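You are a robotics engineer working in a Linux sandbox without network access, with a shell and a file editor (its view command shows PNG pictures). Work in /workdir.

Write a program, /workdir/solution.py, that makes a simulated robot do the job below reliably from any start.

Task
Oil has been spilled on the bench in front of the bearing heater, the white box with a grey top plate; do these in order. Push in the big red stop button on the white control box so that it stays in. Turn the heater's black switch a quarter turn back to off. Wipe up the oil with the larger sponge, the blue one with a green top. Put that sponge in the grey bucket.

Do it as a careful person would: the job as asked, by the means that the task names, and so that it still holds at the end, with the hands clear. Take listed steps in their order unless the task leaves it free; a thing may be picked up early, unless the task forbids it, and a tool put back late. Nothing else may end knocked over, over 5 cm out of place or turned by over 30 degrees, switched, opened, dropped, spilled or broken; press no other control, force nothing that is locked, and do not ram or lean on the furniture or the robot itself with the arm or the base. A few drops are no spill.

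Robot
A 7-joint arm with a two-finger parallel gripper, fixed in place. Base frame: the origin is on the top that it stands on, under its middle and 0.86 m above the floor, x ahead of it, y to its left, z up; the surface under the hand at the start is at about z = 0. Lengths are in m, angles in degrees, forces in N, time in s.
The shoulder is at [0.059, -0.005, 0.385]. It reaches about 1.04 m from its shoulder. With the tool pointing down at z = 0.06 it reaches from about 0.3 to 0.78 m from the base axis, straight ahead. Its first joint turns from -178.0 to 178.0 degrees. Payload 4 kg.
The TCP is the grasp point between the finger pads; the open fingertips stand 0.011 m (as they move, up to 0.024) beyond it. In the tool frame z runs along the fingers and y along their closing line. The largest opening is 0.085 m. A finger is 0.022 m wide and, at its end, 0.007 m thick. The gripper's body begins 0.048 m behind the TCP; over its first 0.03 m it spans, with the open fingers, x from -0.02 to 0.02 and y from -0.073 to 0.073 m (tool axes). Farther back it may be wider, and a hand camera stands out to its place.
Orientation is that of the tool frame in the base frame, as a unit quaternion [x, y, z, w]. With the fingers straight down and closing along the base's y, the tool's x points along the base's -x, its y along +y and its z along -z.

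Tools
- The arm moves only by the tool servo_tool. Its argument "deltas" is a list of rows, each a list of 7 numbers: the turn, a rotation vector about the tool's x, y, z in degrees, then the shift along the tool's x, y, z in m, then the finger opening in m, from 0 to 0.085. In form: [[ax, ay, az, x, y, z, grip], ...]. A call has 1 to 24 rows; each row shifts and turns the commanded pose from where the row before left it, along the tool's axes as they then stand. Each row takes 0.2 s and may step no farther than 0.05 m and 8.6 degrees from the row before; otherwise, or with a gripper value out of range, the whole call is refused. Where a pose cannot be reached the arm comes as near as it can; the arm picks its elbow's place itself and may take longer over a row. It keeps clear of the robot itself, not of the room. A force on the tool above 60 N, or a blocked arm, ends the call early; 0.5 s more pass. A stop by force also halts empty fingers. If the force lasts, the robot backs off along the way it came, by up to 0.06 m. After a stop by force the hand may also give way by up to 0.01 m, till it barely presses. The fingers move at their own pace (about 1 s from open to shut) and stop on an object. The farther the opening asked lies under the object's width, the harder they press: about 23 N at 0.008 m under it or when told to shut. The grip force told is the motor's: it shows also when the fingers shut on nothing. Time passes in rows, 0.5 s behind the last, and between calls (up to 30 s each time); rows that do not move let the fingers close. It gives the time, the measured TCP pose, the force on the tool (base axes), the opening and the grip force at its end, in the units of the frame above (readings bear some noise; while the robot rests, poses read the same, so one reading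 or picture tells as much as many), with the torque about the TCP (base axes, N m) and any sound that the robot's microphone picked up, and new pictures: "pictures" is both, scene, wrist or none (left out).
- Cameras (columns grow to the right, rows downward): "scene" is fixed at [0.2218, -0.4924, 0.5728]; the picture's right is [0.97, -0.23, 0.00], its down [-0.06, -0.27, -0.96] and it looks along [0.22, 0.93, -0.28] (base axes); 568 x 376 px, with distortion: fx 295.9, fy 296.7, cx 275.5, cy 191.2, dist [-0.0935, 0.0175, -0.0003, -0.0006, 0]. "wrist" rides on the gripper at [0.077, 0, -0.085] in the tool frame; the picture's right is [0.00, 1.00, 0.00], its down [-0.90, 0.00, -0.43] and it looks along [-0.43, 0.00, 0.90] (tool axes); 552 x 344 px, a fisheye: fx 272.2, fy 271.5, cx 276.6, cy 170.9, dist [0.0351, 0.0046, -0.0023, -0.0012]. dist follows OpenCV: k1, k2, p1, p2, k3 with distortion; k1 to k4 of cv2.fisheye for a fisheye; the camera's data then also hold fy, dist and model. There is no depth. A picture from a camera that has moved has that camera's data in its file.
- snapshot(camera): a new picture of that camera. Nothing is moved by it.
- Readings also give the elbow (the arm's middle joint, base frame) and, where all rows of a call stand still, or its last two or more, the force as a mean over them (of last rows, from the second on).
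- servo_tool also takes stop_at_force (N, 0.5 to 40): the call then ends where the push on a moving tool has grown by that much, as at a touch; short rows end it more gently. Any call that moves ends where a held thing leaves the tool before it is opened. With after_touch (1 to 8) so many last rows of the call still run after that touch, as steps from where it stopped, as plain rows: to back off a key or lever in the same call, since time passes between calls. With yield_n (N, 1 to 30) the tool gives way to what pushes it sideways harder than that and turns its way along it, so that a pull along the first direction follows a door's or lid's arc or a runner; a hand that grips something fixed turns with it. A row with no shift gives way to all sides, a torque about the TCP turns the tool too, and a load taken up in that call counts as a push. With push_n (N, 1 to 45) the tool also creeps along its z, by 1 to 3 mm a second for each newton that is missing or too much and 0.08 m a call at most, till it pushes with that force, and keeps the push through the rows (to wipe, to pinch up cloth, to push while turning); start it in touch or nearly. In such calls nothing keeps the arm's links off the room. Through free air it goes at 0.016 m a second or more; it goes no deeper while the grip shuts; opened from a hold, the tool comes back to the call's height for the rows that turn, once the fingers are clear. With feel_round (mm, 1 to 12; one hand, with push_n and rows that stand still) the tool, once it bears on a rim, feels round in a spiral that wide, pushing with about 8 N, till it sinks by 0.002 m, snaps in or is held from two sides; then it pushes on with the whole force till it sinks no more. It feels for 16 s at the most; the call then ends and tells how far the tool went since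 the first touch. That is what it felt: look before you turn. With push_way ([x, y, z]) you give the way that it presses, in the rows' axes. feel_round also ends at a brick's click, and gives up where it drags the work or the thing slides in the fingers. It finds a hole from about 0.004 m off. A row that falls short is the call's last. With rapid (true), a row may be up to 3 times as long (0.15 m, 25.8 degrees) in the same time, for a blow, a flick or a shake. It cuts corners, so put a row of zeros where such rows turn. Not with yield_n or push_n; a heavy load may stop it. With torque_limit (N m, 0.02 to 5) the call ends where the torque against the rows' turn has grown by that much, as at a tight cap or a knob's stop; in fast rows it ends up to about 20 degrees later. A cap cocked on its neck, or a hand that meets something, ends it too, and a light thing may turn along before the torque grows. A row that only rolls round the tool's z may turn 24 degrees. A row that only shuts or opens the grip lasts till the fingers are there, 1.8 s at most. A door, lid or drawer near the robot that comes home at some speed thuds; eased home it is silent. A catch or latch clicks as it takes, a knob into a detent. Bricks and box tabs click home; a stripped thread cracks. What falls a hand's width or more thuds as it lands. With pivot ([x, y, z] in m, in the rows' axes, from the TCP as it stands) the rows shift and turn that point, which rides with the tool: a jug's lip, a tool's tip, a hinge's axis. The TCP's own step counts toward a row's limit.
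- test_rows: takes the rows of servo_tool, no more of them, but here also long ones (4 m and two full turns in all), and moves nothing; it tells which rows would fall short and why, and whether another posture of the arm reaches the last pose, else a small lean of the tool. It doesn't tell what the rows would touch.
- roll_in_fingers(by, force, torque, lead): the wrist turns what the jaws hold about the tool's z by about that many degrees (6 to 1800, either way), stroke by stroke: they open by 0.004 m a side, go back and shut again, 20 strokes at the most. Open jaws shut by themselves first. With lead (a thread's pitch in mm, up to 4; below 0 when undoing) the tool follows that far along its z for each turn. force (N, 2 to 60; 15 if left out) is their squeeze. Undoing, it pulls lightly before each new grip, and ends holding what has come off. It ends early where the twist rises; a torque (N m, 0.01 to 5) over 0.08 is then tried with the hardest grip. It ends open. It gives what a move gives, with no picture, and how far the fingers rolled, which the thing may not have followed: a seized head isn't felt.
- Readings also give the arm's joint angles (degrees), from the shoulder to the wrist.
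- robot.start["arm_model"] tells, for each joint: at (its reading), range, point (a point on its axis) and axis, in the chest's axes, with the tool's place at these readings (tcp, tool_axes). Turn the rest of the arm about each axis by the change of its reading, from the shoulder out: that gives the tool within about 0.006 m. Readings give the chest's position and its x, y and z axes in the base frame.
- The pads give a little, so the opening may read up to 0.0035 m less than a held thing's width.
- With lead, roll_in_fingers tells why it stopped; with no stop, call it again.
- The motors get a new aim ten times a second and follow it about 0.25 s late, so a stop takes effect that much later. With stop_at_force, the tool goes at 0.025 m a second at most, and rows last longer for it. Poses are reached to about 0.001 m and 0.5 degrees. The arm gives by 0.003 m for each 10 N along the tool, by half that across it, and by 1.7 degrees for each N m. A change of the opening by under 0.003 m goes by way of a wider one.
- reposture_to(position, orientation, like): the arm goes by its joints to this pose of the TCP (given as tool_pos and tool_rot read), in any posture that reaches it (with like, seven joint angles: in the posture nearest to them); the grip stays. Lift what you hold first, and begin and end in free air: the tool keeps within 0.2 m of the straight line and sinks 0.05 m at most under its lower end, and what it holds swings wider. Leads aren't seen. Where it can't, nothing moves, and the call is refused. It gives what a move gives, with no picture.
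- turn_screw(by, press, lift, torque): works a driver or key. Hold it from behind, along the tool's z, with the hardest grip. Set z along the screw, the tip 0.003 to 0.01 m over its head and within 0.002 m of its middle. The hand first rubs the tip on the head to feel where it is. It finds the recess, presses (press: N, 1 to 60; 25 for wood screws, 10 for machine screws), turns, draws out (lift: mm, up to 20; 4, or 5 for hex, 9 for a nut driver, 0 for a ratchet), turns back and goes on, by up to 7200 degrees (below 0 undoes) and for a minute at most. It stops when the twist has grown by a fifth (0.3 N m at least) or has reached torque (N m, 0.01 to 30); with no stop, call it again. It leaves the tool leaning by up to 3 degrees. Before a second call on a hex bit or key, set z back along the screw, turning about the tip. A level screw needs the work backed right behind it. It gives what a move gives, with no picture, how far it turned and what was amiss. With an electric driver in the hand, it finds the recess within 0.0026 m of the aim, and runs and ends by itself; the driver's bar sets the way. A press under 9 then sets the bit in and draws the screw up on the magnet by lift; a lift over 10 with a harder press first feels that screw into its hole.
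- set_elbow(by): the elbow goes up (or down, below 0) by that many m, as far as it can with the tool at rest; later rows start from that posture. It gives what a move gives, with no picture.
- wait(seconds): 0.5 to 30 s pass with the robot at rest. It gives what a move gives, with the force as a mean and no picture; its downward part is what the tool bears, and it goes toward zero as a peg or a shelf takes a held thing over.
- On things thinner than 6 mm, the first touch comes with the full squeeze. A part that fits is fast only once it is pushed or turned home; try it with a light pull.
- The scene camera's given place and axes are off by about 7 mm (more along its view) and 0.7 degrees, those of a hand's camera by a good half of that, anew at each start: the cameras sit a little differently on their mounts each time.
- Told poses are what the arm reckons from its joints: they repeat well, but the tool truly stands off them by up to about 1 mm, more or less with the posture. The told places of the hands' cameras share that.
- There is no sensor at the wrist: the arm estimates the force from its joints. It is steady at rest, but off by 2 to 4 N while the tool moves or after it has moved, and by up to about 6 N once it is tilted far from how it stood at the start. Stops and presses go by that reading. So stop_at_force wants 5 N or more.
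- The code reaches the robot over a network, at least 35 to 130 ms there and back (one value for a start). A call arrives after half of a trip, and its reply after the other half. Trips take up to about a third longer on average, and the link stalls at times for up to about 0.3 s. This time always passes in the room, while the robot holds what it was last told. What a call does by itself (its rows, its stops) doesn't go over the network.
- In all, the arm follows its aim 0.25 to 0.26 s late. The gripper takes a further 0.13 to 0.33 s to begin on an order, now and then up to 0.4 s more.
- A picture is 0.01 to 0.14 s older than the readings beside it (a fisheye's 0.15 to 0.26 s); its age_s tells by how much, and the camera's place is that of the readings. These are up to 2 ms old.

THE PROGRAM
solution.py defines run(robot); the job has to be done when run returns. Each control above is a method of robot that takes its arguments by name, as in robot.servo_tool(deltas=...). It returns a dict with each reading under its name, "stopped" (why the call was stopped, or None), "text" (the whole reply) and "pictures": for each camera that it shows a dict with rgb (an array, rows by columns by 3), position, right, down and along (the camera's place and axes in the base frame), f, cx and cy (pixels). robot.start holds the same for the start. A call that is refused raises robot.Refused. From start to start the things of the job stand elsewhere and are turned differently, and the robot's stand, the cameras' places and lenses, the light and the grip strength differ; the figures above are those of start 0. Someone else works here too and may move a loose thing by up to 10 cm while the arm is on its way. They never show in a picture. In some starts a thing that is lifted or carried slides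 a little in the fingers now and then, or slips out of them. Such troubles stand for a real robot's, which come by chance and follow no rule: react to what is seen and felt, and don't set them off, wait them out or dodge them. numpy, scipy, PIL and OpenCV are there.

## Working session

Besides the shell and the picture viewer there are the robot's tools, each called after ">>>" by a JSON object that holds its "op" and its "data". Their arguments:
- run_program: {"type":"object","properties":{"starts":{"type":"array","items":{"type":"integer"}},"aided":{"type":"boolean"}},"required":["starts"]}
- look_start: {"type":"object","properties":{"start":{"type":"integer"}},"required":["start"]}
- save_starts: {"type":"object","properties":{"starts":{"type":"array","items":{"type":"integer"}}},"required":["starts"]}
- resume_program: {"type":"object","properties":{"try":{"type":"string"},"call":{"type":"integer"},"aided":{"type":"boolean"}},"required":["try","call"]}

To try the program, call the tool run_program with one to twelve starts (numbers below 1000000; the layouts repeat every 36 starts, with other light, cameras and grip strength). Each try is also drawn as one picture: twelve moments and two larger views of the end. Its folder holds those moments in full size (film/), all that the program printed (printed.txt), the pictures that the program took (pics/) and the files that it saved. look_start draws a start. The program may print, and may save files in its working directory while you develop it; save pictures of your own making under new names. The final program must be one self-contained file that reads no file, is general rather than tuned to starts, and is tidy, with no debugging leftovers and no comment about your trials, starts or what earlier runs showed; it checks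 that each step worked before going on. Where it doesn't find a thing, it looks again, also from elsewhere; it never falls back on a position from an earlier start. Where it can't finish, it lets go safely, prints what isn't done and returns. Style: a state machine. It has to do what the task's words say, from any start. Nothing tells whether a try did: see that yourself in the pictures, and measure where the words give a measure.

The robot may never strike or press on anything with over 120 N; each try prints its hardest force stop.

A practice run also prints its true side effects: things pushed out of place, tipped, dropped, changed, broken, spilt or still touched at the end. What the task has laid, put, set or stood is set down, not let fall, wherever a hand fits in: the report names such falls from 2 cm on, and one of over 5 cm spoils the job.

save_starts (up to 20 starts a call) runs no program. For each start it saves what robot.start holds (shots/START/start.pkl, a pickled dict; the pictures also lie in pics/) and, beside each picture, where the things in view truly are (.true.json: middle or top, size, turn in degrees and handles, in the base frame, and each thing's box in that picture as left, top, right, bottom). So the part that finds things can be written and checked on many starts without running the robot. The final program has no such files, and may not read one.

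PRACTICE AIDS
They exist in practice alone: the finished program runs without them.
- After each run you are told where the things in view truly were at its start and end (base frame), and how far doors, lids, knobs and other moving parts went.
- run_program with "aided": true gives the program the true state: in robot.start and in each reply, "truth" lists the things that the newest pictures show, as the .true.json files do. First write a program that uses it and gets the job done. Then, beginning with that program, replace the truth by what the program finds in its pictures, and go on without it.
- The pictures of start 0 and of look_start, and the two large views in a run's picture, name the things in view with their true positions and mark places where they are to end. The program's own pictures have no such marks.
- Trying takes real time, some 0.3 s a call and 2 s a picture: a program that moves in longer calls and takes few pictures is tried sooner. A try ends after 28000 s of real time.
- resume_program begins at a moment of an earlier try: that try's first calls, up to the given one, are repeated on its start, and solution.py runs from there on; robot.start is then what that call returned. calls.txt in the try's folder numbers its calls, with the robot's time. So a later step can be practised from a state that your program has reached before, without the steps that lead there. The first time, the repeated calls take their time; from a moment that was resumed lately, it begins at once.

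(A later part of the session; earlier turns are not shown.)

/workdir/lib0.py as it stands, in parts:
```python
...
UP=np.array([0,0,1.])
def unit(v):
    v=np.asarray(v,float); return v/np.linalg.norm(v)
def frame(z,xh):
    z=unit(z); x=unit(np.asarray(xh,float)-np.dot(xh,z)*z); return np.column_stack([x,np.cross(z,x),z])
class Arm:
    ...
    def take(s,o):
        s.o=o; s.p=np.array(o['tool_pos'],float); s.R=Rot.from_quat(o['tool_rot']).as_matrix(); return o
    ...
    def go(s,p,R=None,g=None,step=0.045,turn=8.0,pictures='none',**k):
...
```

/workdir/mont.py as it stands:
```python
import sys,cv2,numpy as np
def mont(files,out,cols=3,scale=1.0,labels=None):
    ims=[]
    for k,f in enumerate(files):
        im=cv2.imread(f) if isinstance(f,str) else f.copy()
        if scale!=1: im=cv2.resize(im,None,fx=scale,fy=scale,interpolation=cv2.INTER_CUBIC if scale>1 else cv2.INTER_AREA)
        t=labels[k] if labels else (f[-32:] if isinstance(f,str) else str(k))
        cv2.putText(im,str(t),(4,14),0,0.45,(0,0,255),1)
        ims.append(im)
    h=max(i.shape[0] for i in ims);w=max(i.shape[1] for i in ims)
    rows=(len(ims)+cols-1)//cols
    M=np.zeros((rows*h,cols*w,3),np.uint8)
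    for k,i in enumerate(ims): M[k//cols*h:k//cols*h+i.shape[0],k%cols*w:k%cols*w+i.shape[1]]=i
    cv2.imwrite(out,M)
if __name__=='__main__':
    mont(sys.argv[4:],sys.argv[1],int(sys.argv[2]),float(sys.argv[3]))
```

>>> {"op": "run_program", "data": {"starts": [1], "aided": true}}

```text
start 1: the program ran to its end; ended at 15 s after 10 calls; force stops 0; side effects: sponge was laid on the spill, not wiped over it; picture: runs/004_start1/film.png
truly, at the start (base frame, m): cell stop button middle [0.671, -0.049, 0.075], slid to 0.0 (shut 0.0, open 0.006); heater switch middle [0.708, 0.129, 0.045], turned to 90.0 degrees (shut 0.0, open 90.0); cleaning sponge middle [0.525, 0.12, 0.016]; bucket middle [0.36, 0.383, 0.133], turned -59.0 degrees
truly, at the end (base frame, m): cell stop button middle [0.671, -0.049, 0.075], slid to 0.0 (shut 0.0, open 0.006); heater switch middle [0.708, 0.129, 0.045], turned to 90.0 degrees (shut 0.0, open 90.0); cleaning sponge middle [0.525, 0.12, 0.016]; bucket middle [0.36, 0.383, 0.133], turned -59.0 degrees; ball bearing middle [0.831, 0.088, 0.1], turned -45.0 degrees; reset button middle [0.634, -0.118, 0.075], slid to -0.0 (shut 0.0, open 0.004); gauge lifting handle middle [0.917, 0.313, 0.113], slid to -0.0 (shut 0.0, open 0.042); oiling sponge middle [0.412, -0.027, 0.015]; aluminium blank middle [0.742, 0.46, 0.01], turned -130.0 degrees; aluminium blank middle [0.834, 0.438, 0.011], turned -132.0 degrees; dowel pin middle [0.318, 0.035, 0.028], turned -45.0 degrees; oil pad tin middle [0.325, -0.099, 0.009], turned -135.0 degrees; dowel pin middle [0.258, 0.018, 0.036], turned -45.0 degrees; aluminium blank middle [0.806, 0.537, 0.01], turned -141.0 degrees; bench scale middle [0.46, -0.247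, 0.009], turned -135.0 degrees
truly, parts that move: cell stop button slides from 0 (shut) to 6 (open) mm: 0 at the start, 0 to 0 on the way, 0 at the end; heater switch turns from 0 (shut) to 90 (open) degrees: 90 at the start, 90 to 90 on the way, 90 at the end; bucket handle turns from 93 (shut) to -93 (open) degrees: 93 at the start, 93 to 93 on the way, 93 at the end; reset button slides from 0 (shut) to 4 (open) mm: -0 at the start, -0 to -0 on the way, -0 at the end; gauge lifting handle slides from 0 (shut) to 42 (open) mm: -0 at the start, -0 to -0 on the way, -0 at the end; bench scale tare button slides from 0 (shut) to 2 (open) mm: -0 at the start, -0 to -0 on the way, -0 at the end
0.0, 62.4, 113.2, 74.1, -66.7, 117.3, -175.4] elb [0.312, 0.279, 0.5751] t 3.8 None
time_s: 3.8
tool_pos: [0.5434, 0.1162, 0.405]
tool_rot: [0.268, 0.963, -0.001, 0.001]
wrist_force: [-1.3, -1.0, -0.6]
moment: [0.19, -0.18, 0.02]
grip_width: 0.0852
grasp_force: 0.2
joint angles: [50.0, 62.4, 113.2, 74.1, -66.7, 117.3, -175.4]
elbow: [0.312, 0.279, 0.5751]
out of reach, approached as far as the arm can: row 8 (row 8: joint 6, 7 at its end (1 is at the shoulder); short by 0.015 m and 2.0 degrees)
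joints allow a turn about the tool's z of: [0.0, -360.0]
chest position: [-0.0001, 0.0001, 0.3849]
chest axes: [[1.0, 0.0001, 0.0], [-0.0001, 1.0, 0.0], [0.0, 0.0, 1.0]]
dict_keys(['stopped', 'text', 'time_s', 'tool_pos', 'tool_rot', 'wrist_force', 'moment', 'grip_width', 'grasp_force', 'joint angles', 'elbow', 'out of reach, approached as far as the arm can', "joints allow a turn about the tool's z of", 'chest position', 'chest axes', 'truth', 'pictures'])
go [0.6514 0.1856 0.175 ] err [-0.105  -0.0678  0.2206] 13.68 F [-1.1, 0.3, -1.1] j [49.8, 63.9, 113.7, 74.9, -68.2, 117.4, -175.3] elb [0.3162, 0.281, 0.5649] t 4.6 None
go [0.6656 0.1714 0.105 ] err [-0.1016 -0.0469  0.2444] 27.58 F [-1.5, 0.0, -0.3] j [50.5, 74.1, 121.1, 80.5, -77.5, 117.4, -175.4] elb [0.33, 0.3039, 0.495] t 5.6 None
go [0.6726 0.1644 0.065 ] err [-0.1023 -0.0365  0.2646] 38.83 F [-0.1, 0.3, -1.8] j [51.2, 79.0, 124.6, 82.9, -81.3, 117.4, -175.5] elb [0.3308, 0.3129, 0.46] t 6.4 None
go [0.6585 0.1785 0.205 ] err [-0.088  -0.0489  0.1216] 38.15 F [0.0, -0.6, -1.5] j [51.5, 80.1, 125.7, 83.5, -82.1, 117.6, -175.6] elb [0.331, 0.315, 0.452] t 7.2 None
go [6.215e-01 5.000e-04 2.050e-01] err [-0.0182  0.047   0.0441] 14.13 F [-2.6, 0.4, 0.0] j [57.7, 94.9, 123.5, 103.7, -88.5, 92.0, -175.2] elb [0.297, 0.346, 0.344] t 8.6 None
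go [ 0.6356 -0.0136  0.095 ] err [-0.0301  0.0568  0.1438] 12.84 F [-2.0, 0.4, -1.6] j [59.9, 92.8, 117.9, 104.9, -87.0, 85.0, -175.6] elb [0.2839, 0.3561, 0.3579] t 9.6 None
go [0.6003 0.0217 0.325 ] err [ 0.0001  0.0046 -0.0243] 9.16 F [-1.8, -0.3, -0.6] j [39.1, 83.8, 126.1, 84.5, -87.2, 117.4, -175.4] elb [0.395, 0.2521, 0.4248] t 11.2 None
go [0.6656 0.129  0.245 ] err [0.     0.0006 0.0001] 0.28 F [-1.0, -1.2, -0.9] j [39.6, 72.5, 92.0, 60.7, -75.5, 100.1, -112.0] elb [0.3778, 0.2481, 0.505] t 14.1 None
go [0.6585 0.1361 0.125 ] err [0.0011 0.0003 0.0006] 0.34 F [-0.8, -0.3, -0.3] j [42.2, 82.0, 87.5, 68.3, -81.7, 90.9, -109.3] elb [0.377, 0.2719, 0.4369] t 15.3 None
```

```bash
cd /workdir; ls runs/004_start1 runs/004_start1/*; head -5 runs/004_start1/printed.txt; cat runs/004_start1/calls.txt
```

```text
runs/004_start1/calls.txt
runs/004_start1/film.png
runs/004_start1/printed.txt
runs/004_start1/solution.py

runs/004_start1:
calls.txt
film
film.png
pics
printed.txt
solution.py

runs/004_start1/film:
00_0s.png
01_4s.png
02_5s.png
03_5s.png
04_6s.png
05_6s.png
06_9s.png
07_10s.png
08_14s.png
09_14s.png
10_15s.png
11_15s.png

runs/004_start1/pics:
000_scene.json
000_scene.png
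000_wrist.json
000_wrist.png
001_scene.json
001_scene.png
001_wrist.json
001_wrist.png
002_scene.json
002_scene.png
002_wrist.json
002_wrist.png
003_scene.json
003_scene.png
003_wrist.json
003_wrist.png
004_scene.json
004_scene.png
004_wrist.json
004_wrist.png
006_scene.json
006_scene.png
006_wrist.json
006_wrist.png
007_scene.json
007_scene.png
007_wrist.json
007_wrist.png
009_scene.json
009_scene.png
009_wrist.json
009_wrist.png
010_scene.json
010_scene.png
010_wrist.json
010_wrist.png
dict_keys(['stopped', 'text', 'time_s', 'tool_pos', 'tool_rot', 'wrist_force', 'moment', 'grip_width', 'grasp_force', 'joint angles', 'elbow', 'chest position', 'chest axes', 'truth', 'pictures', 'arm_model'])
go [0.6231 0.2139 0.345 ] err [-0.0797 -0.0977  0.06  ] 13.9 F [-1.3, -1.0, -0.6] j [50.0, 62.4, 113.2, 74.1, -66.7, 117.3, -175.4] elb [0.312, 0.279, 0.5751] t 3.8 None
time_s: 3.8
tool_pos: [0.5434, 0.1162, 0.405]
tool_rot: [0.268, 0.963, -0.001, 0.001]
1 3.8 s servo_tool
2 4.6 s servo_tool
3 5.6 s servo_tool
4 6.4 s servo_tool
5 7.2 s servo_tool
6 8.6 s servo_tool
7 9.6 s servo_tool
8 11.2 s servo_tool
9 14.1 s servo_tool
10 15.3 s servo_tool
```

View /workdir/runs/004_start1/film.png

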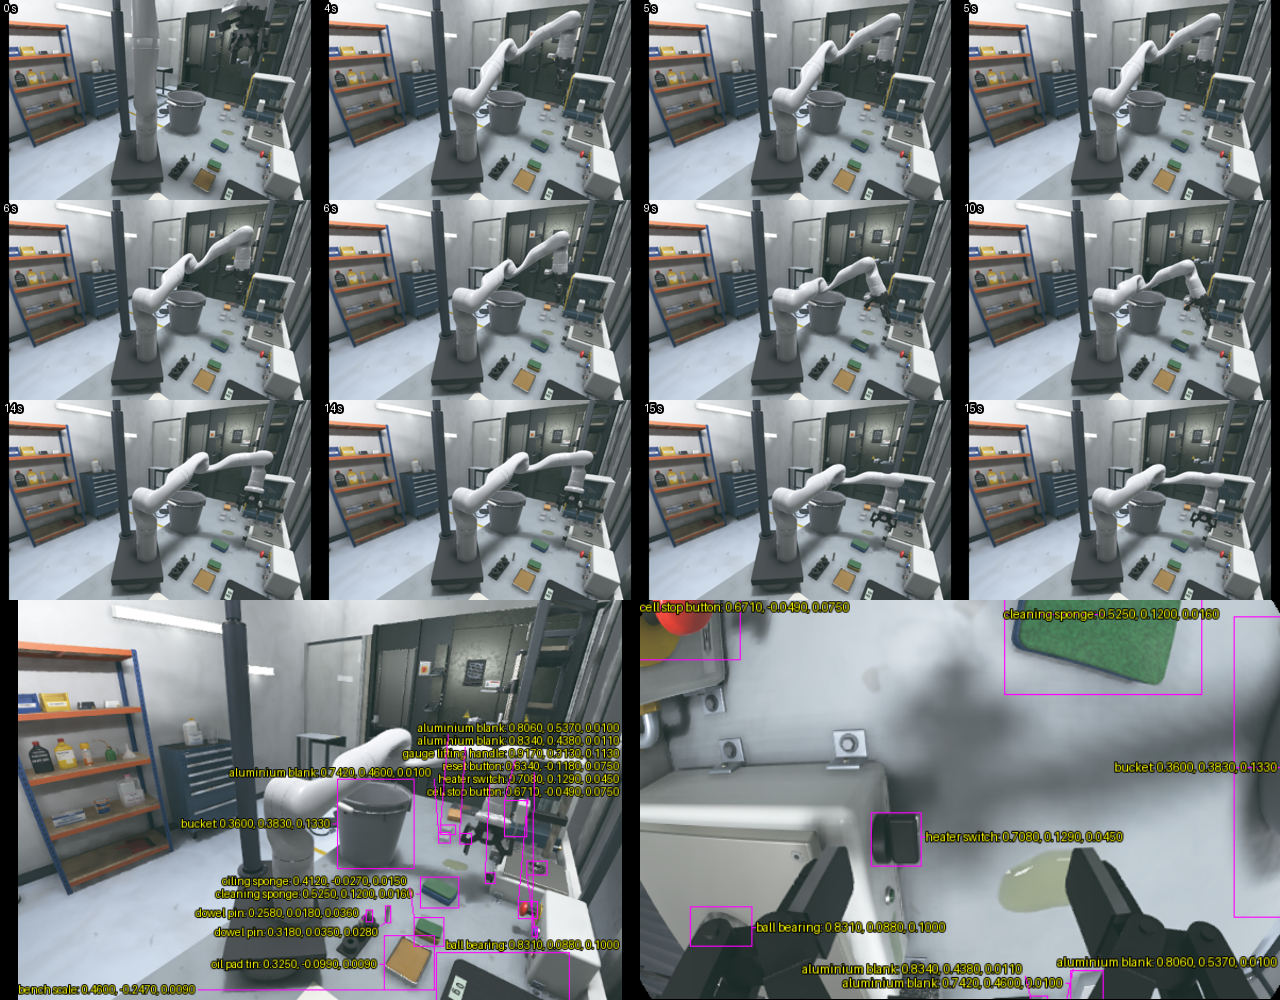

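```bash
cd /workdir; cat > kin.py <<'E'
import numpy as np
from scipy.spatial.transform import Rotation as Rot
class Kin:
    def __init__(s,start):
        m=start['arm_model']; C=np.array(start['chest axes']).T; c=np.array(start['chest position'])
        s.q0=np.radians(m['at']); s.lim=np.radians(m['range'])
        s.pt=np.array(m['point'])@C.T+c; s.ax=np.array(m['axis'])@C.T
        s.ax/=np.linalg.norm(s.ax,axis=1)[:,None]
        s.tcp=C@np.array(m['tcp'])+c; s.R0=C@np.array(m['tool_axes']).T
    def fk(s,q):
        R=np.eye(3); t=np.zeros(3); P=[];A=[]
        for p,a,d in zip(s.pt,s.ax,q-s.q0):
            P.append(R@p+t);A.append(R@a)
            Q=Rot.from_rotvec(a*d).as_matrix()
            t=t+R@(p-Q@p); R=R@Q
        return R@s.tcp+t,R@s.R0,np.array(P),np.array(A)
    def ik(s,p,R,q,it=80,pull=0.3):
        q=np.array(q,float)
        for i in range(it):
            x,Q,P,A=s.fk(q)
            e=np.r_[p-x,0.3*Rot.from_matrix(R@Q.T).as_rotvec()]
            J=np.vstack([np.cross(A,x-P).T,0.3*A.T])
            Ji=J.T@np.linalg.inv(J@J.T+1e-4*np.eye(6))
            g=np.zeros(7); g[2]=-pull*q[2]
            d=Ji@e+(np.eye(7)-Ji@J)@g*(i<it-15)
            d*=min(1,0.3/max(1e-9,abs(d).max()))
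            q=np.clip(q+d,s.lim[:,0],s.lim[:,1])
        return q,np.linalg.norm(e)
E
cat > t1.py <<'E'
import pickle
from kin import *; from lib0 import *
np.set_printoptions(precision=3,suppress=True,linewidth=200)
for i in (0,3,14,22,33):
    s=pickle.load(open(f'shots/{i}/start.pkl','rb')); print(s['joint angles'], s['tool_rot'])
s=pickle.load(open('shots/1/start.pkl','rb'))
K=Kin(s)
x,Q,P,A=K.fk(np.radians([42.2, 82.0, 87.5, 68.3, -81.7, 90.9, -109.3])); print(x,P[3])
print(K.fk(np.zeros(7)))
n=unit([1,-1,0]); t=unit([1,1,0])
for sw in (np.array([0.673,0.094,0.045]),np.array([0.779,0.2,0.045])):
  for cam in (1,-1):
    for pitch in (20,30,45,60,75):
      for roll in(-45,0,45):
        c,sn=np.cos(np.radians(pitch)),np.sin(np.radians(pitch))
        R=Rot.from_rotvec(n*np.radians(roll)).as_matrix()@frame(n*c-UP*sn,cam*(n*sn+UP*c))
        best=None
        for q7 in (-120,0,120):
            q,e=K.ik(sw,R,np.radians([-20,40,0,80,0,50,q7]))
            if best is None or e<best[1]-1e-4: best=(q,e)
        q,e=best
        P=K.fk(q)[2]
        print(sw[0],cam,pitch,roll,np.degrees(q).round(),round(e,4),'elb',P[3],'wr',P[5])
E
python3 t1.py
```

```text
[-8.8, 1.5, 21.6, 77.2, -0.6, 101.4, -149.8] [0.0, 1.0, 0.0, 0.0]
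[64.3, 4.2, 3.7, 79.2, -0.3, 96.5, 119.5] [-0.002, 1.0, 0.001, 0.0]
[47.5, 2.7, -0.3, 90.4, 0.0, 86.9, 132.2] [-0.001, 1.0, 0.0, 0.0]
[24.7, 18.1, 44.4, 79.9, -12.6, 87.0, -161.1] [0.0, 1.0, 0.0, 0.0]
[53.6, 4.4, 4.2, 69.3, -0.4, 106.3, 130.6] [-0.001, 1.0, 0.001, 0.0]
[0.659 0.136 0.125] [0.377 0.272 0.437]
(array([0.06 , 0.001, 1.43 ]), array([[-1., -0.,  0.],
       [ 0., -1., -0.],
       [ 0., -0.,  1.]]), array([[ 0.06 ,  0.   ,  0.257],
       [ 0.06 , -0.005,  0.385],
       [ 0.06 , -0.012,  0.595],
       [ 0.06 , -0.005,  0.806],
       [ 0.06 ,  0.001,  1.014],
       [ 0.06 ,  0.001,  1.12 ],
       [ 0.06 ,  0.001,  1.287]]), array([[ 0.,  0.,  1.],
       [ 0.,  1.,  0.],
       [-0.,  0., -1.],
       [ 0.,  1., -0.],
       [-0., -0., -1.],
       [ 0.,  1.,  0.],
       [-0.,  0., -1.]]))
0.673 1 20 -45 [  37.   89.    0.   60.   77.   81. -103.] 0.0 elb [0.398 0.251 0.391] wr [0.52  0.353 0.12 ]
0.673 1 20 0 [  36.   81.    0.   82.   92.   68. -162.] 0.0 elb [0.398 0.241 0.452] wr [0.468 0.3   0.151]
0.673 1 20 45 [  78.  112.   68.   96.   12.    6. -175.] 0.0 elb [0.147 0.378 0.221] wr [0.415 0.247 0.12 ]
0.673 1 30 -45 [ 36.  88.   0.  53.  67.  82. -93.] 0.0 elb [0.405 0.241 0.4  ] wr [0.561 0.361 0.155]
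0.673 1 30 0 [  34.   75.    0.   86.   90.   58. -157.] 0.0 elb [0.4   0.221 0.496] wr [0.484 0.284 0.2  ]
0.673 1 30 45 [ 31.  79.   1. 103. -53. -70. -51.] 0.0 elb [0.416 0.208 0.469] wr [0.406 0.206 0.154]
0.673 1 45 -45 [ 32.  89.   0.  38.  53.  88. -78.] 0.0 elb [0.419 0.219 0.39 ] wr [0.628 0.358 0.2  ]
0.673 1 45 0 [  28.   67.    0.   88.   80.   43. -144.] 0.0 elb [0.404 0.18  0.548] wr [0.518 0.249 0.264]
0.673 1 45 45 [ 22.  72.   0. 112. -30. -64. -57.] 0.0 elb [0.434 0.143 0.513] wr [0.409 0.139 0.2  ]
0.673 1 60 -45 [ 28. 102.   1.   2.  43. 108. -57.] 0.021 elb [0.426 0.187 0.297] wr [0.693 0.335 0.221]
0.673 1 60 0 [  22.   63.    0.   85.   57.   33. -116.] 0.0 elb [0.409 0.134 0.578] wr [0.564 0.203 0.313]
0.673 1 60 45 [ 10.  67.   0. 115.  -4. -54. -64.] 0.0 elb [0.442 0.065 0.549] wr [0.43  0.069 0.234]
0.673 1 75 -45 [ 20. 112.  12.   2.  26. 117. -46.] 0.2137 elb [0.428 0.13  0.228] wr [0.696 0.233 0.1  ]
0.673 1 75 0 [ 15.  62.  -0.  77.  23.  35. -78.] 0.0 elb [0.42  0.091 0.582] wr [0.616 0.15  0.344]
0.673 1 75 45 [ -0.  64.   0. 111.  27. -42. -79.] 0.0 elb [ 0.438 -0.005  0.569] wr [0.467 0.001 0.256]
0.673 -1 20 -45 [  37.   89.   -0.   60. -103.  -81. -103.] 0.0 elb [0.398 0.251 0.391] wr [0.52  0.353 0.12 ]
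0.673 -1 20 0 [  36.   81.    0.   83.  -88.  -68. -162.] 0.0 elb [0.398 0.241 0.452] wr [0.467 0.3   0.151]
0.673 -1 20 45 [ 35.  83.   0.  94. 114.  75. -44.] 0.0 elb [0.406 0.234 0.434] wr [0.415 0.247 0.12 ]
0.673 -1 30 -45 [  36.   88.   -0.   53. -113.  -82.  -93.] 0.0 elb [0.405 0.241 0.399] wr [0.561 0.361 0.154]
0.673 -1 30 0 [  34.   75.    0.   86.  -90.  -58. -158.] 0.0 elb [0.4   0.221 0.496] wr [0.483 0.283 0.2  ]
0.673 -1 30 45 [ 44.  80.  18. 104. -57. -56. 118.] 0.0 elb [0.362 0.284 0.456] wr [0.406 0.206 0.154]
0.673 -1 45 -45 [ 32.  89.  -0.  38.  53.  88. 102.] 0.0 elb [0.419 0.219 0.39 ] wr [0.628 0.358 0.2  ]
0.673 -1 45 0 [28. 67.  0. 88. 80. 43. 36.] 0.0 elb [0.404 0.18  0.548] wr [0.519 0.249 0.264]
0.673 -1 45 45 [ -19.   99.  -59.  111.  -14.  -92. -175.] 0.0 elb [ 0.45  -0.146  0.325] wr [0.409 0.139 0.2  ]
0.673 -1 60 -45 [ 28. 102.   1.   2.  43. 108. 123.] 0.022 elb [0.426 0.187 0.297] wr [0.693 0.335 0.22 ]
0.673 -1 60 0 [22. 63. -0. 85. 57. 33. 64.] 0.0 elb [0.409 0.134 0.578] wr [0.564 0.203 0.313]
0.673 -1 60 45 [ -28.   91.  -57.  114.  -16.  -68. -175.] 0.0 elb [ 0.427 -0.206  0.386] wr [0.429 0.069 0.234]
0.673 -1 75 -45 [ 20. 112.  11.   2.  27. 117. 135.] 0.218 elb [0.427 0.131 0.226] wr [0.694 0.235 0.097]
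0.673 -1 75 0 [ 15.  62.  -0.  77.  23.  35. 102.] 0.0 elb [0.42  0.09  0.582] wr [0.616 0.15  0.344]
0.673 -1 75 45 [ -34.   83.  -52.  110.  -18.  -38. -175.] 0.0 elb [ 0.399 -0.242  0.443] wr [0.467 0.001 0.256]
0.779 1 20 -45 [  37.  122.    9.    2. -112.  -99.  135.] 0.2518 elb [0.348 0.212 0.163] wr [ 0.554  0.373 -0.011]
0.779 1 20 0 [  38.   93.    0.   38.   79.   72. -129.] 0.0 elb [0.393 0.256 0.361] wr [0.573 0.406 0.151]
0.779 1 20 45 [ 37.  89.   0.  60. -78. -67. -16.] 0.0 elb [0.398 0.251 0.391] wr [0.52  0.353 0.12 ]
0.779 1 30 -45 [ 26. 124.  31.   2.  49. 117. -20.] 0.4676 elb [0.373 0.149 0.147] wr [ 0.6    0.262 -0.039]
0.779 1 30 0 [  36.   87.    0.   44.   71.   65. -124.] 0.0 elb [0.402 0.244 0.406] wr [0.59 0.39 0.2 ]
0.779 1 30 45 [  65.  100.   64.   74.   28.   12. -175.] 0.0 elb [0.242 0.371 0.304] wr [0.512 0.312 0.155]
0.779 1 45 -45 [ 22. 118.  37.   2.  27. 117. -33.] 0.4232 elb [0.404 0.132 0.181] wr [0.655 0.232 0.02 ]
0.779 1 45 0 [  32.   81.    0.   46.   56.   57. -111.] 0.0 elb [0.415 0.216 0.453] wr [0.624 0.355 0.264]
0.779 1 45 45 [ 28.  75.   0.  85. -49. -45. -37.] 0.0 elb [0.42  0.188 0.494] wr [0.515 0.245 0.2  ]
0.779 1 60 -45 [ 17. 116.  41.   2.   8. 117. -47.] 0.4073 elb [0.422 0.105 0.199] wr [0.689 0.185 0.052]
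0.779 1 60 0 [ 27.  78.  -0.  42.  35.  55. -91.] 0.0 elb [0.43  0.181 0.471] wr [0.67  0.309 0.313]
0.779 1 60 45 [ 20.  70.   0.  89. -21. -32. -55.] 0.0 elb [0.433 0.132 0.528] wr [0.535 0.175 0.234]
0.779 1 75 -45 [ 12. 115.  43.   2.  -8. 117. -63.] 0.4237 elb [0.431 0.072 0.2  ] wr [0.704 0.128 0.054]
0.779 1 75 0 [ 21.  81.  -0.  29.  15.  64. -72.] 0.0 elb [0.449 0.144 0.452] wr [0.722 0.256 0.344]
0.779 1 75 45 [ 12.  68.   0.  87.  24. -23. -89.] 0.0 elb [0.444 0.074 0.541] wr [0.573 0.107 0.256]
0.779 -1 20 -45 [  37.  122.    8.    2. -111.  -98.  -45.] 0.2522 elb [0.347 0.213 0.163] wr [ 0.551  0.375 -0.013]
0.779 -1 20 0 [  38.   93.    0.   39. -101.  -72. -129.] 0.0 elb [0.393 0.256 0.36 ] wr [0.573 0.406 0.151]
0.779 -1 20 45 [ 37.  89.   0.  60. 102.  67. -16.] 0.0 elb [0.398 0.251 0.391] wr [0.521 0.353 0.12 ]
0.779 -1 30 -45 [  37.   84.    2.   55. -106.  -67.  175.] 0.469 elb [0.397 0.248 0.427] wr [0.565 0.37  0.191]
0.779 -1 30 0 [36. 87.  0. 44. 71. 65. 56.] 0.0 elb [0.402 0.244 0.406] wr [0.59 0.39 0.2 ]
0.779 -1 30 45 [ 35.  83.   0.  73. 111.  58. -24.] 0.0 elb [0.407 0.232 0.44 ] wr [0.512 0.312 0.155]
0.779 -1 45 -45 [ 22. 123.  28.   2.  39. 117. 163.] 0.5058 elb [0.387 0.124 0.152] wr [ 0.625  0.219 -0.031]
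0.779 -1 45 0 [32. 81. -0. 46. 56. 57. 69.] 0.0 elb [0.415 0.216 0.453] wr [0.624 0.355 0.264]
0.779 -1 45 45 [ 30.  75.   2.  85. -49. -43. 141.] 0.0 elb [0.416 0.197 0.494] wr [0.515 0.245 0.2  ]
0.779 -1 60 -45 [ 18. 122.  28.   2.  26. 117. 154.] 0.4905 elb [0.4   0.104 0.16 ] wr [ 0.647  0.185 -0.017]
0.779 -1 60 0 [27. 78. -0. 42. 35. 55. 89.] 0.0 elb [0.43  0.181 0.471] wr [0.67  0.309 0.313]
0.779 -1 60 45 [ 21.  70.   1.  89. -21. -32. 125.] 0.0 elb [0.432 0.134 0.529] wr [0.536 0.175 0.234]
0.779 -1 75 -45 [ 14. 122.  27.   2.  13. 117. 141.] 0.487 elb [0.406 0.083 0.16 ] wr [ 0.657  0.148 -0.018]
0.779 -1 75 0 [ 21.  81.  -0.  29.  15.  64. 108.] 0.0 elb [0.449 0.144 0.452] wr [0.722 0.256 0.344]
0.779 -1 75 45 [ -14.   80.  -47.   86.  -33.  -28. -175.] 0.0 elb [ 0.46  -0.105  0.459] wr [0.573 0.107 0.256]
```

```bash
cd /workdir; python3 mont.py v/a.png 2 1.6 runs/004_start1/pics/{009,010}_wrist.png runs/004_start1/pics/{009,010}_scene.png
```

```text
(no output)
```

View /workdir/v/a.png

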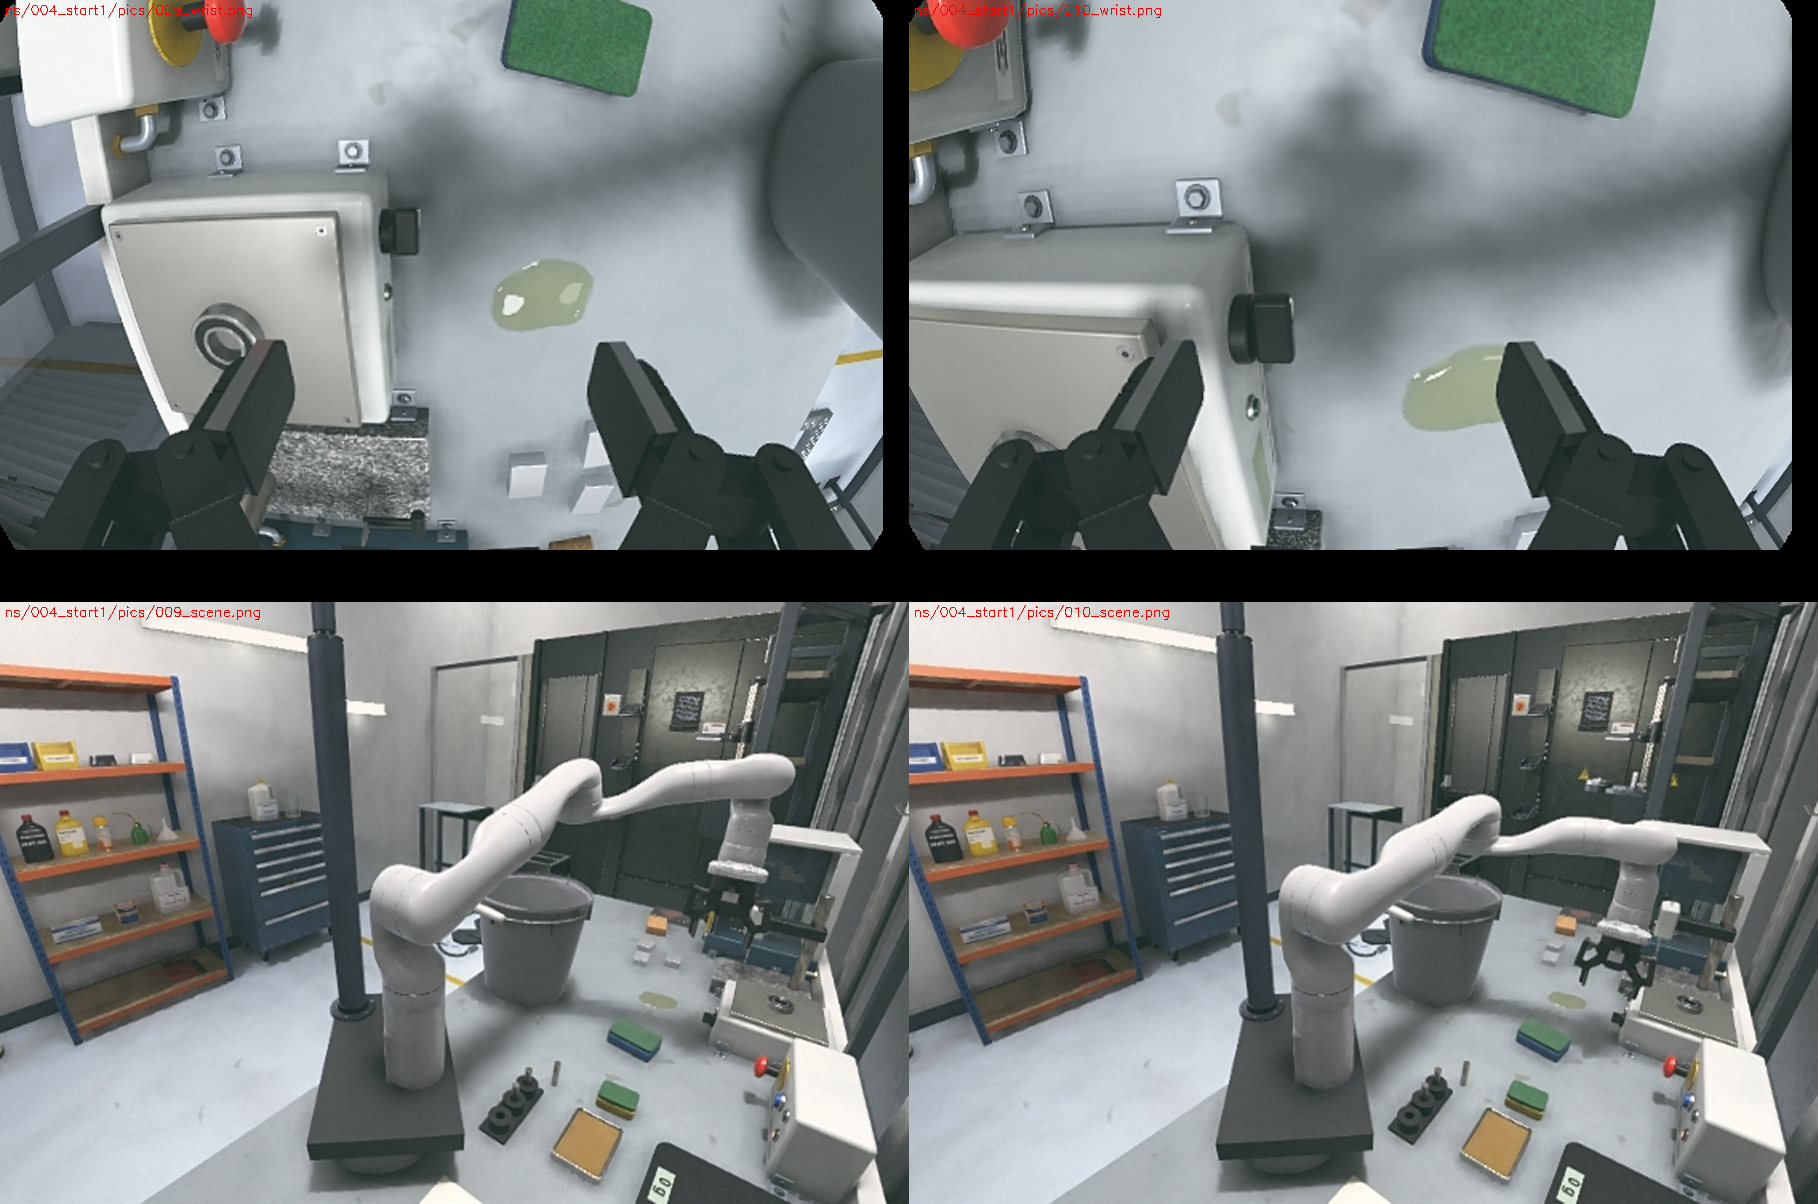

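```bash
cd /workdir; cat >> lib0.py <<'E'
def tilted(n,pitch,roll=0):
    c,sn=np.cos(np.radians(pitch)),np.sin(np.radians(pitch))
    return Rot.from_rotvec(n*np.radians(roll)).as_matrix()@frame(n*c-UP*sn,-(n*sn+UP*c))
def repost(a,K,p,R):
    az=np.arctan2(p[1],p[0])
    q,e=K.ik(p,R,np.array([az,0.6,0,1.4,0,1.0,1.8]))
    o=a.take(a.r.reposture_to(position=list(map(float,p)),orientation=list(map(float,Rot.from_matrix(R).as_quat())),like=list(map(float,np.degrees(q)))))
    print('repost',np.degrees(q).round(),e,o['joint angles'],o['time_s'],a.p-p)
def extra(o):
    print('   ',{k:v for k,v in o.items() if k not in('text','truth','pictures','chest axes','chest position','joint angles','elbow','tool_rot')}, [(t['name'],t['now']) for t in o.get('truth',[]) if t['name'] in('heater switch','cell stop button')])
E
cat lib0.py kin.py > solution.py; cat >> solution.py <<'E'
def run(robot):
    np.set_printoptions(precision=4,suppress=True,linewidth=200)
    a=Arm(robot); K=Kin(robot.start)
    T={t['name']:t for t in robot.start['truth']}
    n=unit([1,-1,0]); t=unit([1,1,0])
    sw=np.array(T['heater switch']['centre']); bt=np.array(T['cell stop button']['centre'])
    Rd=tilted(n,90)
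    repost(a,K,sw-0.08*n-0.1*t+0.36*UP,Rd)
    o=robot.snapshot(camera='wrist'); print(o.keys())
    a.go(sw-0.02*n-0.1*t+0.2*UP,Rd,pictures='wrist')
    R=tilted(n,55)
    a.go(bt-0.06*n+0.08*UP,R,pictures='wrist')
    a.go(bt-0.06*n+0.03*UP,R,pictures='wrist')
    corner=R@np.array([-0.011,0,0.024])
    a.go(bt-0.03*n-corner,R,g=0.0)
    extra(a.take(robot.servo_tool(deltas=[[0,0,0,0,0,0,0]],pictures='both')))
    extra(a.go(bt+0.02*n-corner,R,stop_at_force=5,pictures='both'))
    for i in range(7):
        extra(a.go(a.p+0.002*n,R,pictures='wrist'))
    extra(a.go(bt-0.03*n-corner,R,pictures='both'))
    a.go(bt-0.06*n+0.08*UP,R,g=0.085,pictures='wrist')
    R=tilted(n,60)
    a.go(sw-0.05*n+0.11*UP,R,pictures='wrist')
    a.go(sw-0.05*n+0.05*UP,R,pictures='wrist')
    a.go(sw-0.04*n+0.025*UP,R,pictures='both')
    a.go(sw-0.03*n+0.08*UP,tilted(n,75),pictures='both')
    a.go(sw-0.04*n+0.03*UP,tilted(n,60,30),g=0.05,pictures='both')
E
```

```text
(no output)
```

>>> {"op": "run_program", "data": {"starts": [1], "aided": true}}

```text
start 1: the program ran to its end; ended at 40 s after 22 calls; force stops 0; side effects: sponge was laid on the spill, not wiped over it; picture: runs/005_start1/film.png
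truly, at the start (base frame, m): cell stop button middle [0.671, -0.049, 0.075], slid to 0.0 (shut 0.0, open 0.006); heater switch middle [0.708, 0.129, 0.045], turned to 90.0 degrees (shut 0.0, open 90.0); cleaning sponge middle [0.525, 0.12, 0.016]; bucket middle [0.36, 0.383, 0.133], turned -59.0 degrees
truly, at the end (base frame, m): cell stop button middle [0.675, -0.053, 0.075], slid to 0.006 (shut 0.0, open 0.006); heater switch middle [0.708, 0.129, 0.045], turned to 90.0 degrees (shut 0.0, open 90.0); cleaning sponge middle [0.525, 0.12, 0.016]; bucket middle [0.36, 0.383, 0.133], turned -59.0 degrees; ball bearing middle [0.831, 0.088, 0.1], turned -45.0 degrees; reset button middle [0.634, -0.118, 0.075], slid to -0.0 (shut 0.0, open 0.004); gauge lifting handle middle [0.917, 0.313, 0.113], slid to -0.0 (shut 0.0, open 0.042); aluminium blank middle [0.834, 0.438, 0.011], turned -132.0 degrees; oiling sponge middle [0.412, -0.027, 0.015]; dowel pin middle [0.318, 0.035, 0.028], turned -45.0 degrees; oil pad tin middle [0.325, -0.099, 0.009], turned -135.0 degrees; dowel pin middle [0.258, 0.018, 0.036], turned -45.0 degrees
truly, parts that move: cell stop button slides from 0 (shut) to 6 (open) mm: 0 at the start, 0 to 6 on the way, 6 at the end; heater switch turns from 0 (shut) to 90 (open) degrees: 90 at the start, 90 to 90 on the way, 90 at the end; reset button slides from 0 (shut) to 4 (open) mm: -0 at the start, -0 to -0 on the way, -0 at the end; bucket handle turns from 93 (shut) to -93 (open) degrees: 93 at the start, 93 to 93 on the way, 93 at the end; gauge lifting handle slides from 0 (shut) to 42 (open) mm: -0 at the start, -0 to -0 on the way, -0 at the end; bench scale tare button slides from 0 (shut) to 2 (open) mm: -0 at the start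, -0 to -0 on the way, -0 at the end; degreaser spray bottle trigger turns from 0 (shut) to 20 (open) degrees: -0 at the start, -0 to -0 on the way, -0 at the end
s allow a turn about the tool's z of": [360.0, -130.0]} [('cell stop button', 0.006), ('heater switch', 90.0)]
go [ 0.6512 -0.0299  0.0878] err [-0.0013  0.0015  0.    ] 0.14 F [-10.7, 5.7, 2.0] j [32.6, 59.1, 33.0, 101.3, 22.6, 7.9, 94.6] elb [0.3691, 0.19, 0.5979] t 27.8 None
    {'stopped': None, 'time_s': 27.8, 'tool_pos': [0.6499, -0.0284, 0.0878], 'wrist_force': [-10.7, 5.7, 2.0], 'moment': [0.05, -0.36, 0.16], 'grip_width': 0.0, 'grasp_force': 31.9, "joints allow a turn about the tool's z of": [360.0, -120.0]} [('cell stop button', 0.006), ('heater switch', 90.0)]
go [ 0.6513 -0.0298  0.0878] err [-0.0014  0.0013 -0.0001] 0.2 F [-14.1, 7.3, 3.7] j [32.5, 59.0, 32.9, 101.4, 22.7, 7.8, 94.7] elb [0.3691, 0.1901, 0.599] t 28.6 None
    {'stopped': None, 'time_s': 28.6, 'tool_pos': [0.6499, -0.0285, 0.0877], 'wrist_force': [-14.1, 7.3, 3.7], 'moment': [0.08, -0.3, 0.09], 'grip_width': 0.0, 'grasp_force': 31.8, "joints allow a turn about the tool's z of": [360.0, -120.0]} [('cell stop button', 0.006), ('heater switch', 90.0)]
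go [ 0.6337 -0.0117  0.0884] err [ 0.0053 -0.0061  0.0008] 0.4 F [-2.7, 1.4, 0.1] j [35.6, 59.0, 34.7, 103.6, 22.1, 6.6, 93.0] elb [0.359, 0.2059, 0.598] t 29.3 None
    {'stopped': None, 'time_s': 29.3, 'tool_pos': [0.639, -0.0178, 0.0892], 'wrist_force': [-2.7, 1.4, 0.1], 'moment': [-0.3, -0.29, 0.1], 'grip_width': 0.0, 'grasp_force': 33.7, "joints allow a turn about the tool's z of": [360.0, -130.0]} [('cell stop button', 0.006), ('heater switch', 90.0)]
go [ 0.6286 -0.0066  0.155 ] err [-0.0007  0.0008 -0.0003] 0.36 F [-2.5, 0.9, -1.1] j [36.8, 49.3, 33.7, 105.5, 24.4, 13.7, 94.9] elb [0.3211, 0.1869, 0.6569] t 30.8 None
go [0.6726 0.1644 0.155 ] err [ 0.0017 -0.0008  0.0005] 0.21 F [-2.4, 0.9, -0.8] j [40.1, 55.1, 22.4, 78.4, 15.7, 40.8, 95.4] elb [0.3292, 0.218, 0.6239] t 33.0 None
go [0.6726 0.1644 0.095 ] err [-0.0007  0.0003 -0.0012] 0.29 F [-2.1, 0.5, -1.0] j [40.3, 61.2, 22.4, 79.0, 16.2, 35.1, 91.7] elb [0.346, 0.2351, 0.5859] t 34.7 None
go [0.6797 0.1573 0.07  ] err [0.001  0.0003 0.    ] 0.44 F [-2.2, 0.9, -1.8] j [40.2, 64.4, 23.9, 77.8, 14.6, 32.9, 92.7] elb [0.354, 0.241, 0.5639] t 35.6 None
go [0.6868 0.1502 0.125 ] err [-0.0013  0.0005  0.001 ] 0.35 F [-1.8, 0.6, -1.3] j [24.2, 57.2, 8.6, 70.0, 8.9, 47.0, 109.2] elb [0.3849, 0.14, 0.612] t 37.4 None
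go [0.6797 0.1573 0.075 ] err [-0.0002 -0.0004 -0.0009] 0.58 F [-1.8, 0.6, 0.3] j [40.9, 61.3, 28.5, 105.5, 3.4, -18.1, 89.1] elb [0.3441, 0.2379, 0.584] t 39.9 None
```

```bash
cd /workdir; cut -c1-420 runs/005_start1/printed.txt | head -24; ls runs/005_start1/pics | grep png | tr '\n' ' '; python3 mont.py v/a.png 3 1 runs/005_start1/pics/{002,003,004,005,007,008,016,017,018,019,020,021}_wrist.png
```

```text
repost [ 12.  32.  -0.  64.  -0.  85. 123.] 1.8664277972053577e-16 [12.2, 31.5, -0.2, 64.0, 0.1, 84.4, 122.8] 15.0 [ 0.0001 -0.0002 -0.0008]
dict_keys(['stopped', 'text', 'taken', 'truth', 'pictures'])
go [0.6231 0.0724 0.245 ] err [-0.0001  0.0008  0.001 ] 0.33 F [-0.2, 0.1, 1.1] j [7.5, 42.9, 0.5, 73.1, -0.4, 64.2, 127.7] elb [0.3442, 0.032, 0.6929] t 16.4 None
go [ 0.6286 -0.0066  0.155 ] err [-0.0006 -0.0007 -0.0005] 0.3 F [-1.7, 1.0, -1.5] j [36.6, 49.3, 33.9, 105.3, 22.0, 13.9, 97.6] elb [0.322, 0.1869, 0.656] t 18.2 None
go [ 0.6286 -0.0066  0.105 ] err [0.0008 0.001  0.0004] 0.19 F [-2.5, 1.9, -3.0] j [37.3, 56.3, 34.7, 105.0, 21.3, 8.5, 94.1] elb [0.3438, 0.2079, 0.615] t 19.1 None
go [ 0.6337 -0.0117  0.0884] err [-0.0007 -0.0007 -0.0004] 0.53 F [-2.6, 1.9, -0.6] j [36.6, 59.1, 34.7, 103.8, 21.1, 7.5, 93.2] elb [0.355, 0.211, 0.598] t 20.6 None
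    {'stopped': None, 'time_s': 21.4, 'tool_pos': [0.6331, -0.0125, 0.088], 'wrist_force': [-2.1, 2.3, -0.5], 'mean force': [-2.08, 2.19, -0.47], 'moment': [-0.33, -0.32, -0.01], 'grip_width': 0.0, 'grasp_force': 33.5, "joints allow a turn about the tool's z of": [360.0, -130.0]} [('cell stop button', 0.0), ('heater switch', 90.0)]
go [ 0.669  -0.047   0.0884] err [-0.0234  0.0229 -0.0006] 0.53 F [-3.5, 1.6, -0.8] j [33.9, 59.2, 33.7, 101.8, 22.0, 8.0, 94.1] elb [0.3649, 0.1969, 0.5969] t 23.1 stopped in row 1: the force on the tool changed by as much as was asked; the commanded pose now lies on the row's line, as far along as the tool got
    {'stopped': "stopped in row 1: the force on the tool changed by as much as was asked; the commanded pose now lies on the row's line, as far along as the tool got", 'time_s': 23.1, 'tool_pos': [0.6456, -0.0241, 0.0878], 'wrist_force': [-3.5, 1.6, -0.8], 'moment': [-0.1, -0.71, 0.36], 'grip_width': 0.0, 'grasp_force': 32.3, "joints allow a turn about the tool's z of": [360.0, -130.0], 'stopped in row 1': "the force
go [ 0.647  -0.0255  0.0878] err [-0.0014  0.0012 -0.0005] 0.31 F [-6.0, 4.1, -1.2] j [33.7, 59.1, 33.7, 102.6, 22.3, 6.5, 94.3] elb [0.3648, 0.196, 0.5979] t 23.9 None
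    {'stopped': None, 'time_s': 23.9, 'tool_pos': [0.6456, -0.0243, 0.0873], 'wrist_force': [-6.0, 4.1, -1.2], 'moment': [-0.19, -0.55, 0.22], 'grip_width': 0.0, 'grasp_force': 32.1, "joints allow a turn about the tool's z of": [360.0, -130.0]} [('cell stop button', 0.0001), ('heater switch', 90.0)]
go [ 0.647  -0.0257  0.0873] err [-0.0012  0.0012  0.    ] 0.43 F [-8.6, 5.6, 0.0] j [33.4, 58.9, 33.5, 102.5, 22.4, 6.6, 94.4] elb [0.3661, 0.1941, 0.5992] t 24.6 None
    {'stopped': None, 'time_s': 24.6, 'tool_pos': [0.6458, -0.0245, 0.0873], 'wrist_force': [-8.6, 5.6, 0.0], 'moment': [-0.06, -0.59, 0.32], 'grip_width': 0.0, 'grasp_force': 31.9, "joints allow a turn about the tool's z of": [360.0, -130.0]} [('cell stop button', 0.0003), ('heater switch', 90.0)]
go [ 0.6472 -0.0259  0.0873] err [ 0.0015 -0.0018  0.0005] 0.25 F [-3.8, 3.8, -3.6] j [32.7, 59.0, 33.0, 101.5, 22.6, 7.7, 94.7] elb [0.368, 0.19, 0.5991] t 25.4 None
    {'stopped': None, 'time_s': 25.4, 'tool_pos': [0.6487, -0.0277, 0.0878], 'wrist_force': [-3.8, 3.8, -3.6], 'moment': [-0.69, -0.58, 0.01], 'grip_width': 0.0, 'grasp_force': 33.6, "joints allow a turn about the tool's z of": [360.0, -130.0], 'heard': 'click'} [('cell stop button', 0.006), ('heater switch', 90.0)]
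go [ 0.6501 -0.0291  0.0878] err [-0.0005  0.0006  0.0003] 0.35 F [-6.4, 2.6, 0.7] j [32.9, 59.1, 33.2, 101.3, 22.5, 8.0, 94.5] elb [0.3681, 0.192, 0.5979] t 26.2 None
    {'stopped': None, 'time_s': 26.2, 'tool_pos': [0.6496, -0.0285, 0.0881], 'wrist_force': [-6.4, 2.6, 0.7], 'moment': [-0.03, -0.37, 0.08], 'grip_width': 0.0, 'grasp_force': 32.3, "joints allow a turn about the tool's z of": [360.0, -130.0]} [('cell stop button', 0.006), ('heater switch', 90.0)]
go [ 0.651  -0.0299  0.0881] err [-0.0012  0.0014 -0.0003] 0.37 F [-8.0, 5.0, 1.0] j [32.6, 59.0, 33.2, 101.7, 22.5, 7.2, 94.5] elb [0.369, 0.19, 0.5991] t 27.0 None
    {'stopped': None, 'time_s': 27.0, 'tool_pos': [0.6498, -0.0285, 0.0878], 'wrist_force': [-8.0, 5.0, 1.0], 'moment': [-0.04, -0.35, 0.13], 'grip_width': 0.0, 'grasp_force': 32.0, "joints allow a turn about the tool's z of": [360.0, -130.0]} [('cell stop button', 0.006), ('heater switch', 90.0)]
go [ 0.6512 -0.0299  0.0878] err [-0.0013  0.0015  0.    ] 0.14 F [-10.7, 5.7, 2.0] j [32.6, 59.1, 33.0, 101.3, 22.6, 7.9, 94.6] elb [0.3691, 0.19, 0.5979] t 27.8 None
    {'stopped': None, 'time_s': 27.8, 'tool_pos': [0.6499, -0.0284, 0.0878], 'wrist_force': [-10.7, 5.7, 2.0], 'moment': [0.05, -0.36, 0.16], 'grip_width': 0.0, 'grasp_force': 31.9, "joints allow a turn about the tool's z of": [360.0, -120.0]} [('cell stop button', 0.006), ('heater switch', 90.0)]
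go [ 0.6513 -0.0298  0.0878] err [-0.0014  0.0013 -0.0001] 0.2 F [-14.1, 7.3, 3.7] j [32.5, 59.0, 32.9, 101.4, 22.7, 7.8, 94.7] elb [0.3691, 0.1901, 0.599] t 28.6 None
    {'stopped': None, 'time_s': 28.6, 'tool_pos': [0.6499, -0.0285, 0.0877], 'wrist_force': [-14.1, 7.3, 3.7], 'moment': [0.08, -0.3, 0.09], 'grip_width': 0.0, 'grasp_force': 31.8, "joints allow a turn about the tool's z of": [360.0, -120.0]} [('cell stop button', 0.006), ('heater switch', 90.0)]
go [ 0.6337 -0.0117  0.0884] err [ 0.0053 -0.0061  0.0008] 0.4 F [-2.7, 1.4, 0.1] j [35.6, 59.0, 34.7, 103.6, 22.1, 6.6, 93.0] elb [0.359, 0.2059, 0.598] t 29.3 None
000_scene.png 000_wrist.png 003_wrist.png 004_wrist.png 005_wrist.png 006_wrist.png 009_scene.png 009_wrist.png 010_scene.png 010_wrist.png 011_wrist.png 012_wrist.png 013_wrist.png 014_wrist.png 015_wrist.png 016_wrist.png 017_wrist.png 019_scene.png 019_wrist.png 020_wrist.png 021_wrist.png 022_wrist.png 024_scene.png 024_wrist.png 025_scene.png 025_wrist.png 026_scene.png 026_wrist.png [ WARN:0@0.028] global loadsave.cpp:275 findDecoder imread_('runs/005_start1/pics/002_wrist.png'): can't open/read file: check file path/integrity
[ WARN:0@0.048] global loadsave.cpp:275 findDecoder imread_('runs/005_start1/pics/007_wrist.png'): can't open/read file: check file path/integrity
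[ WARN:0@0.048] global loadsave.cpp:275 findDecoder imread_('runs/005_start1/pics/008_wrist.png'): can't open/read file: check file path/integrity
[ WARN:0@0.063] global loadsave.cpp:275 findDecoder imread_('runs/005_start1/pics/018_wrist.png'): can't open/read file: check file path/integrity
Traceback (most recent call last):
  File "/workdir/mont.py", line 16, in <module>
    mont(sys.argv[4:],sys.argv[1],int(sys.argv[2]),float(sys.argv[3]))
    ~~~~^^^^^^^^^^^^^^^^^^^^^^^^^^^^^^^^^^^^^^^^^^^^^^^^^^^^^^^^^^^^^^
  File "/workdir/mont.py", line 10, in mont
    h=max(i.shape[0] for i in ims);w=max(i.shape[1] for i in ims)
  File "/workdir/mont.py", line 10, in <genexpr>
    h=max(i.shape[0] for i in ims);w=max(i.shape[1] for i in ims)
          ^^^^^^^
AttributeError: 'NoneType' object has no attribute 'shape'
```

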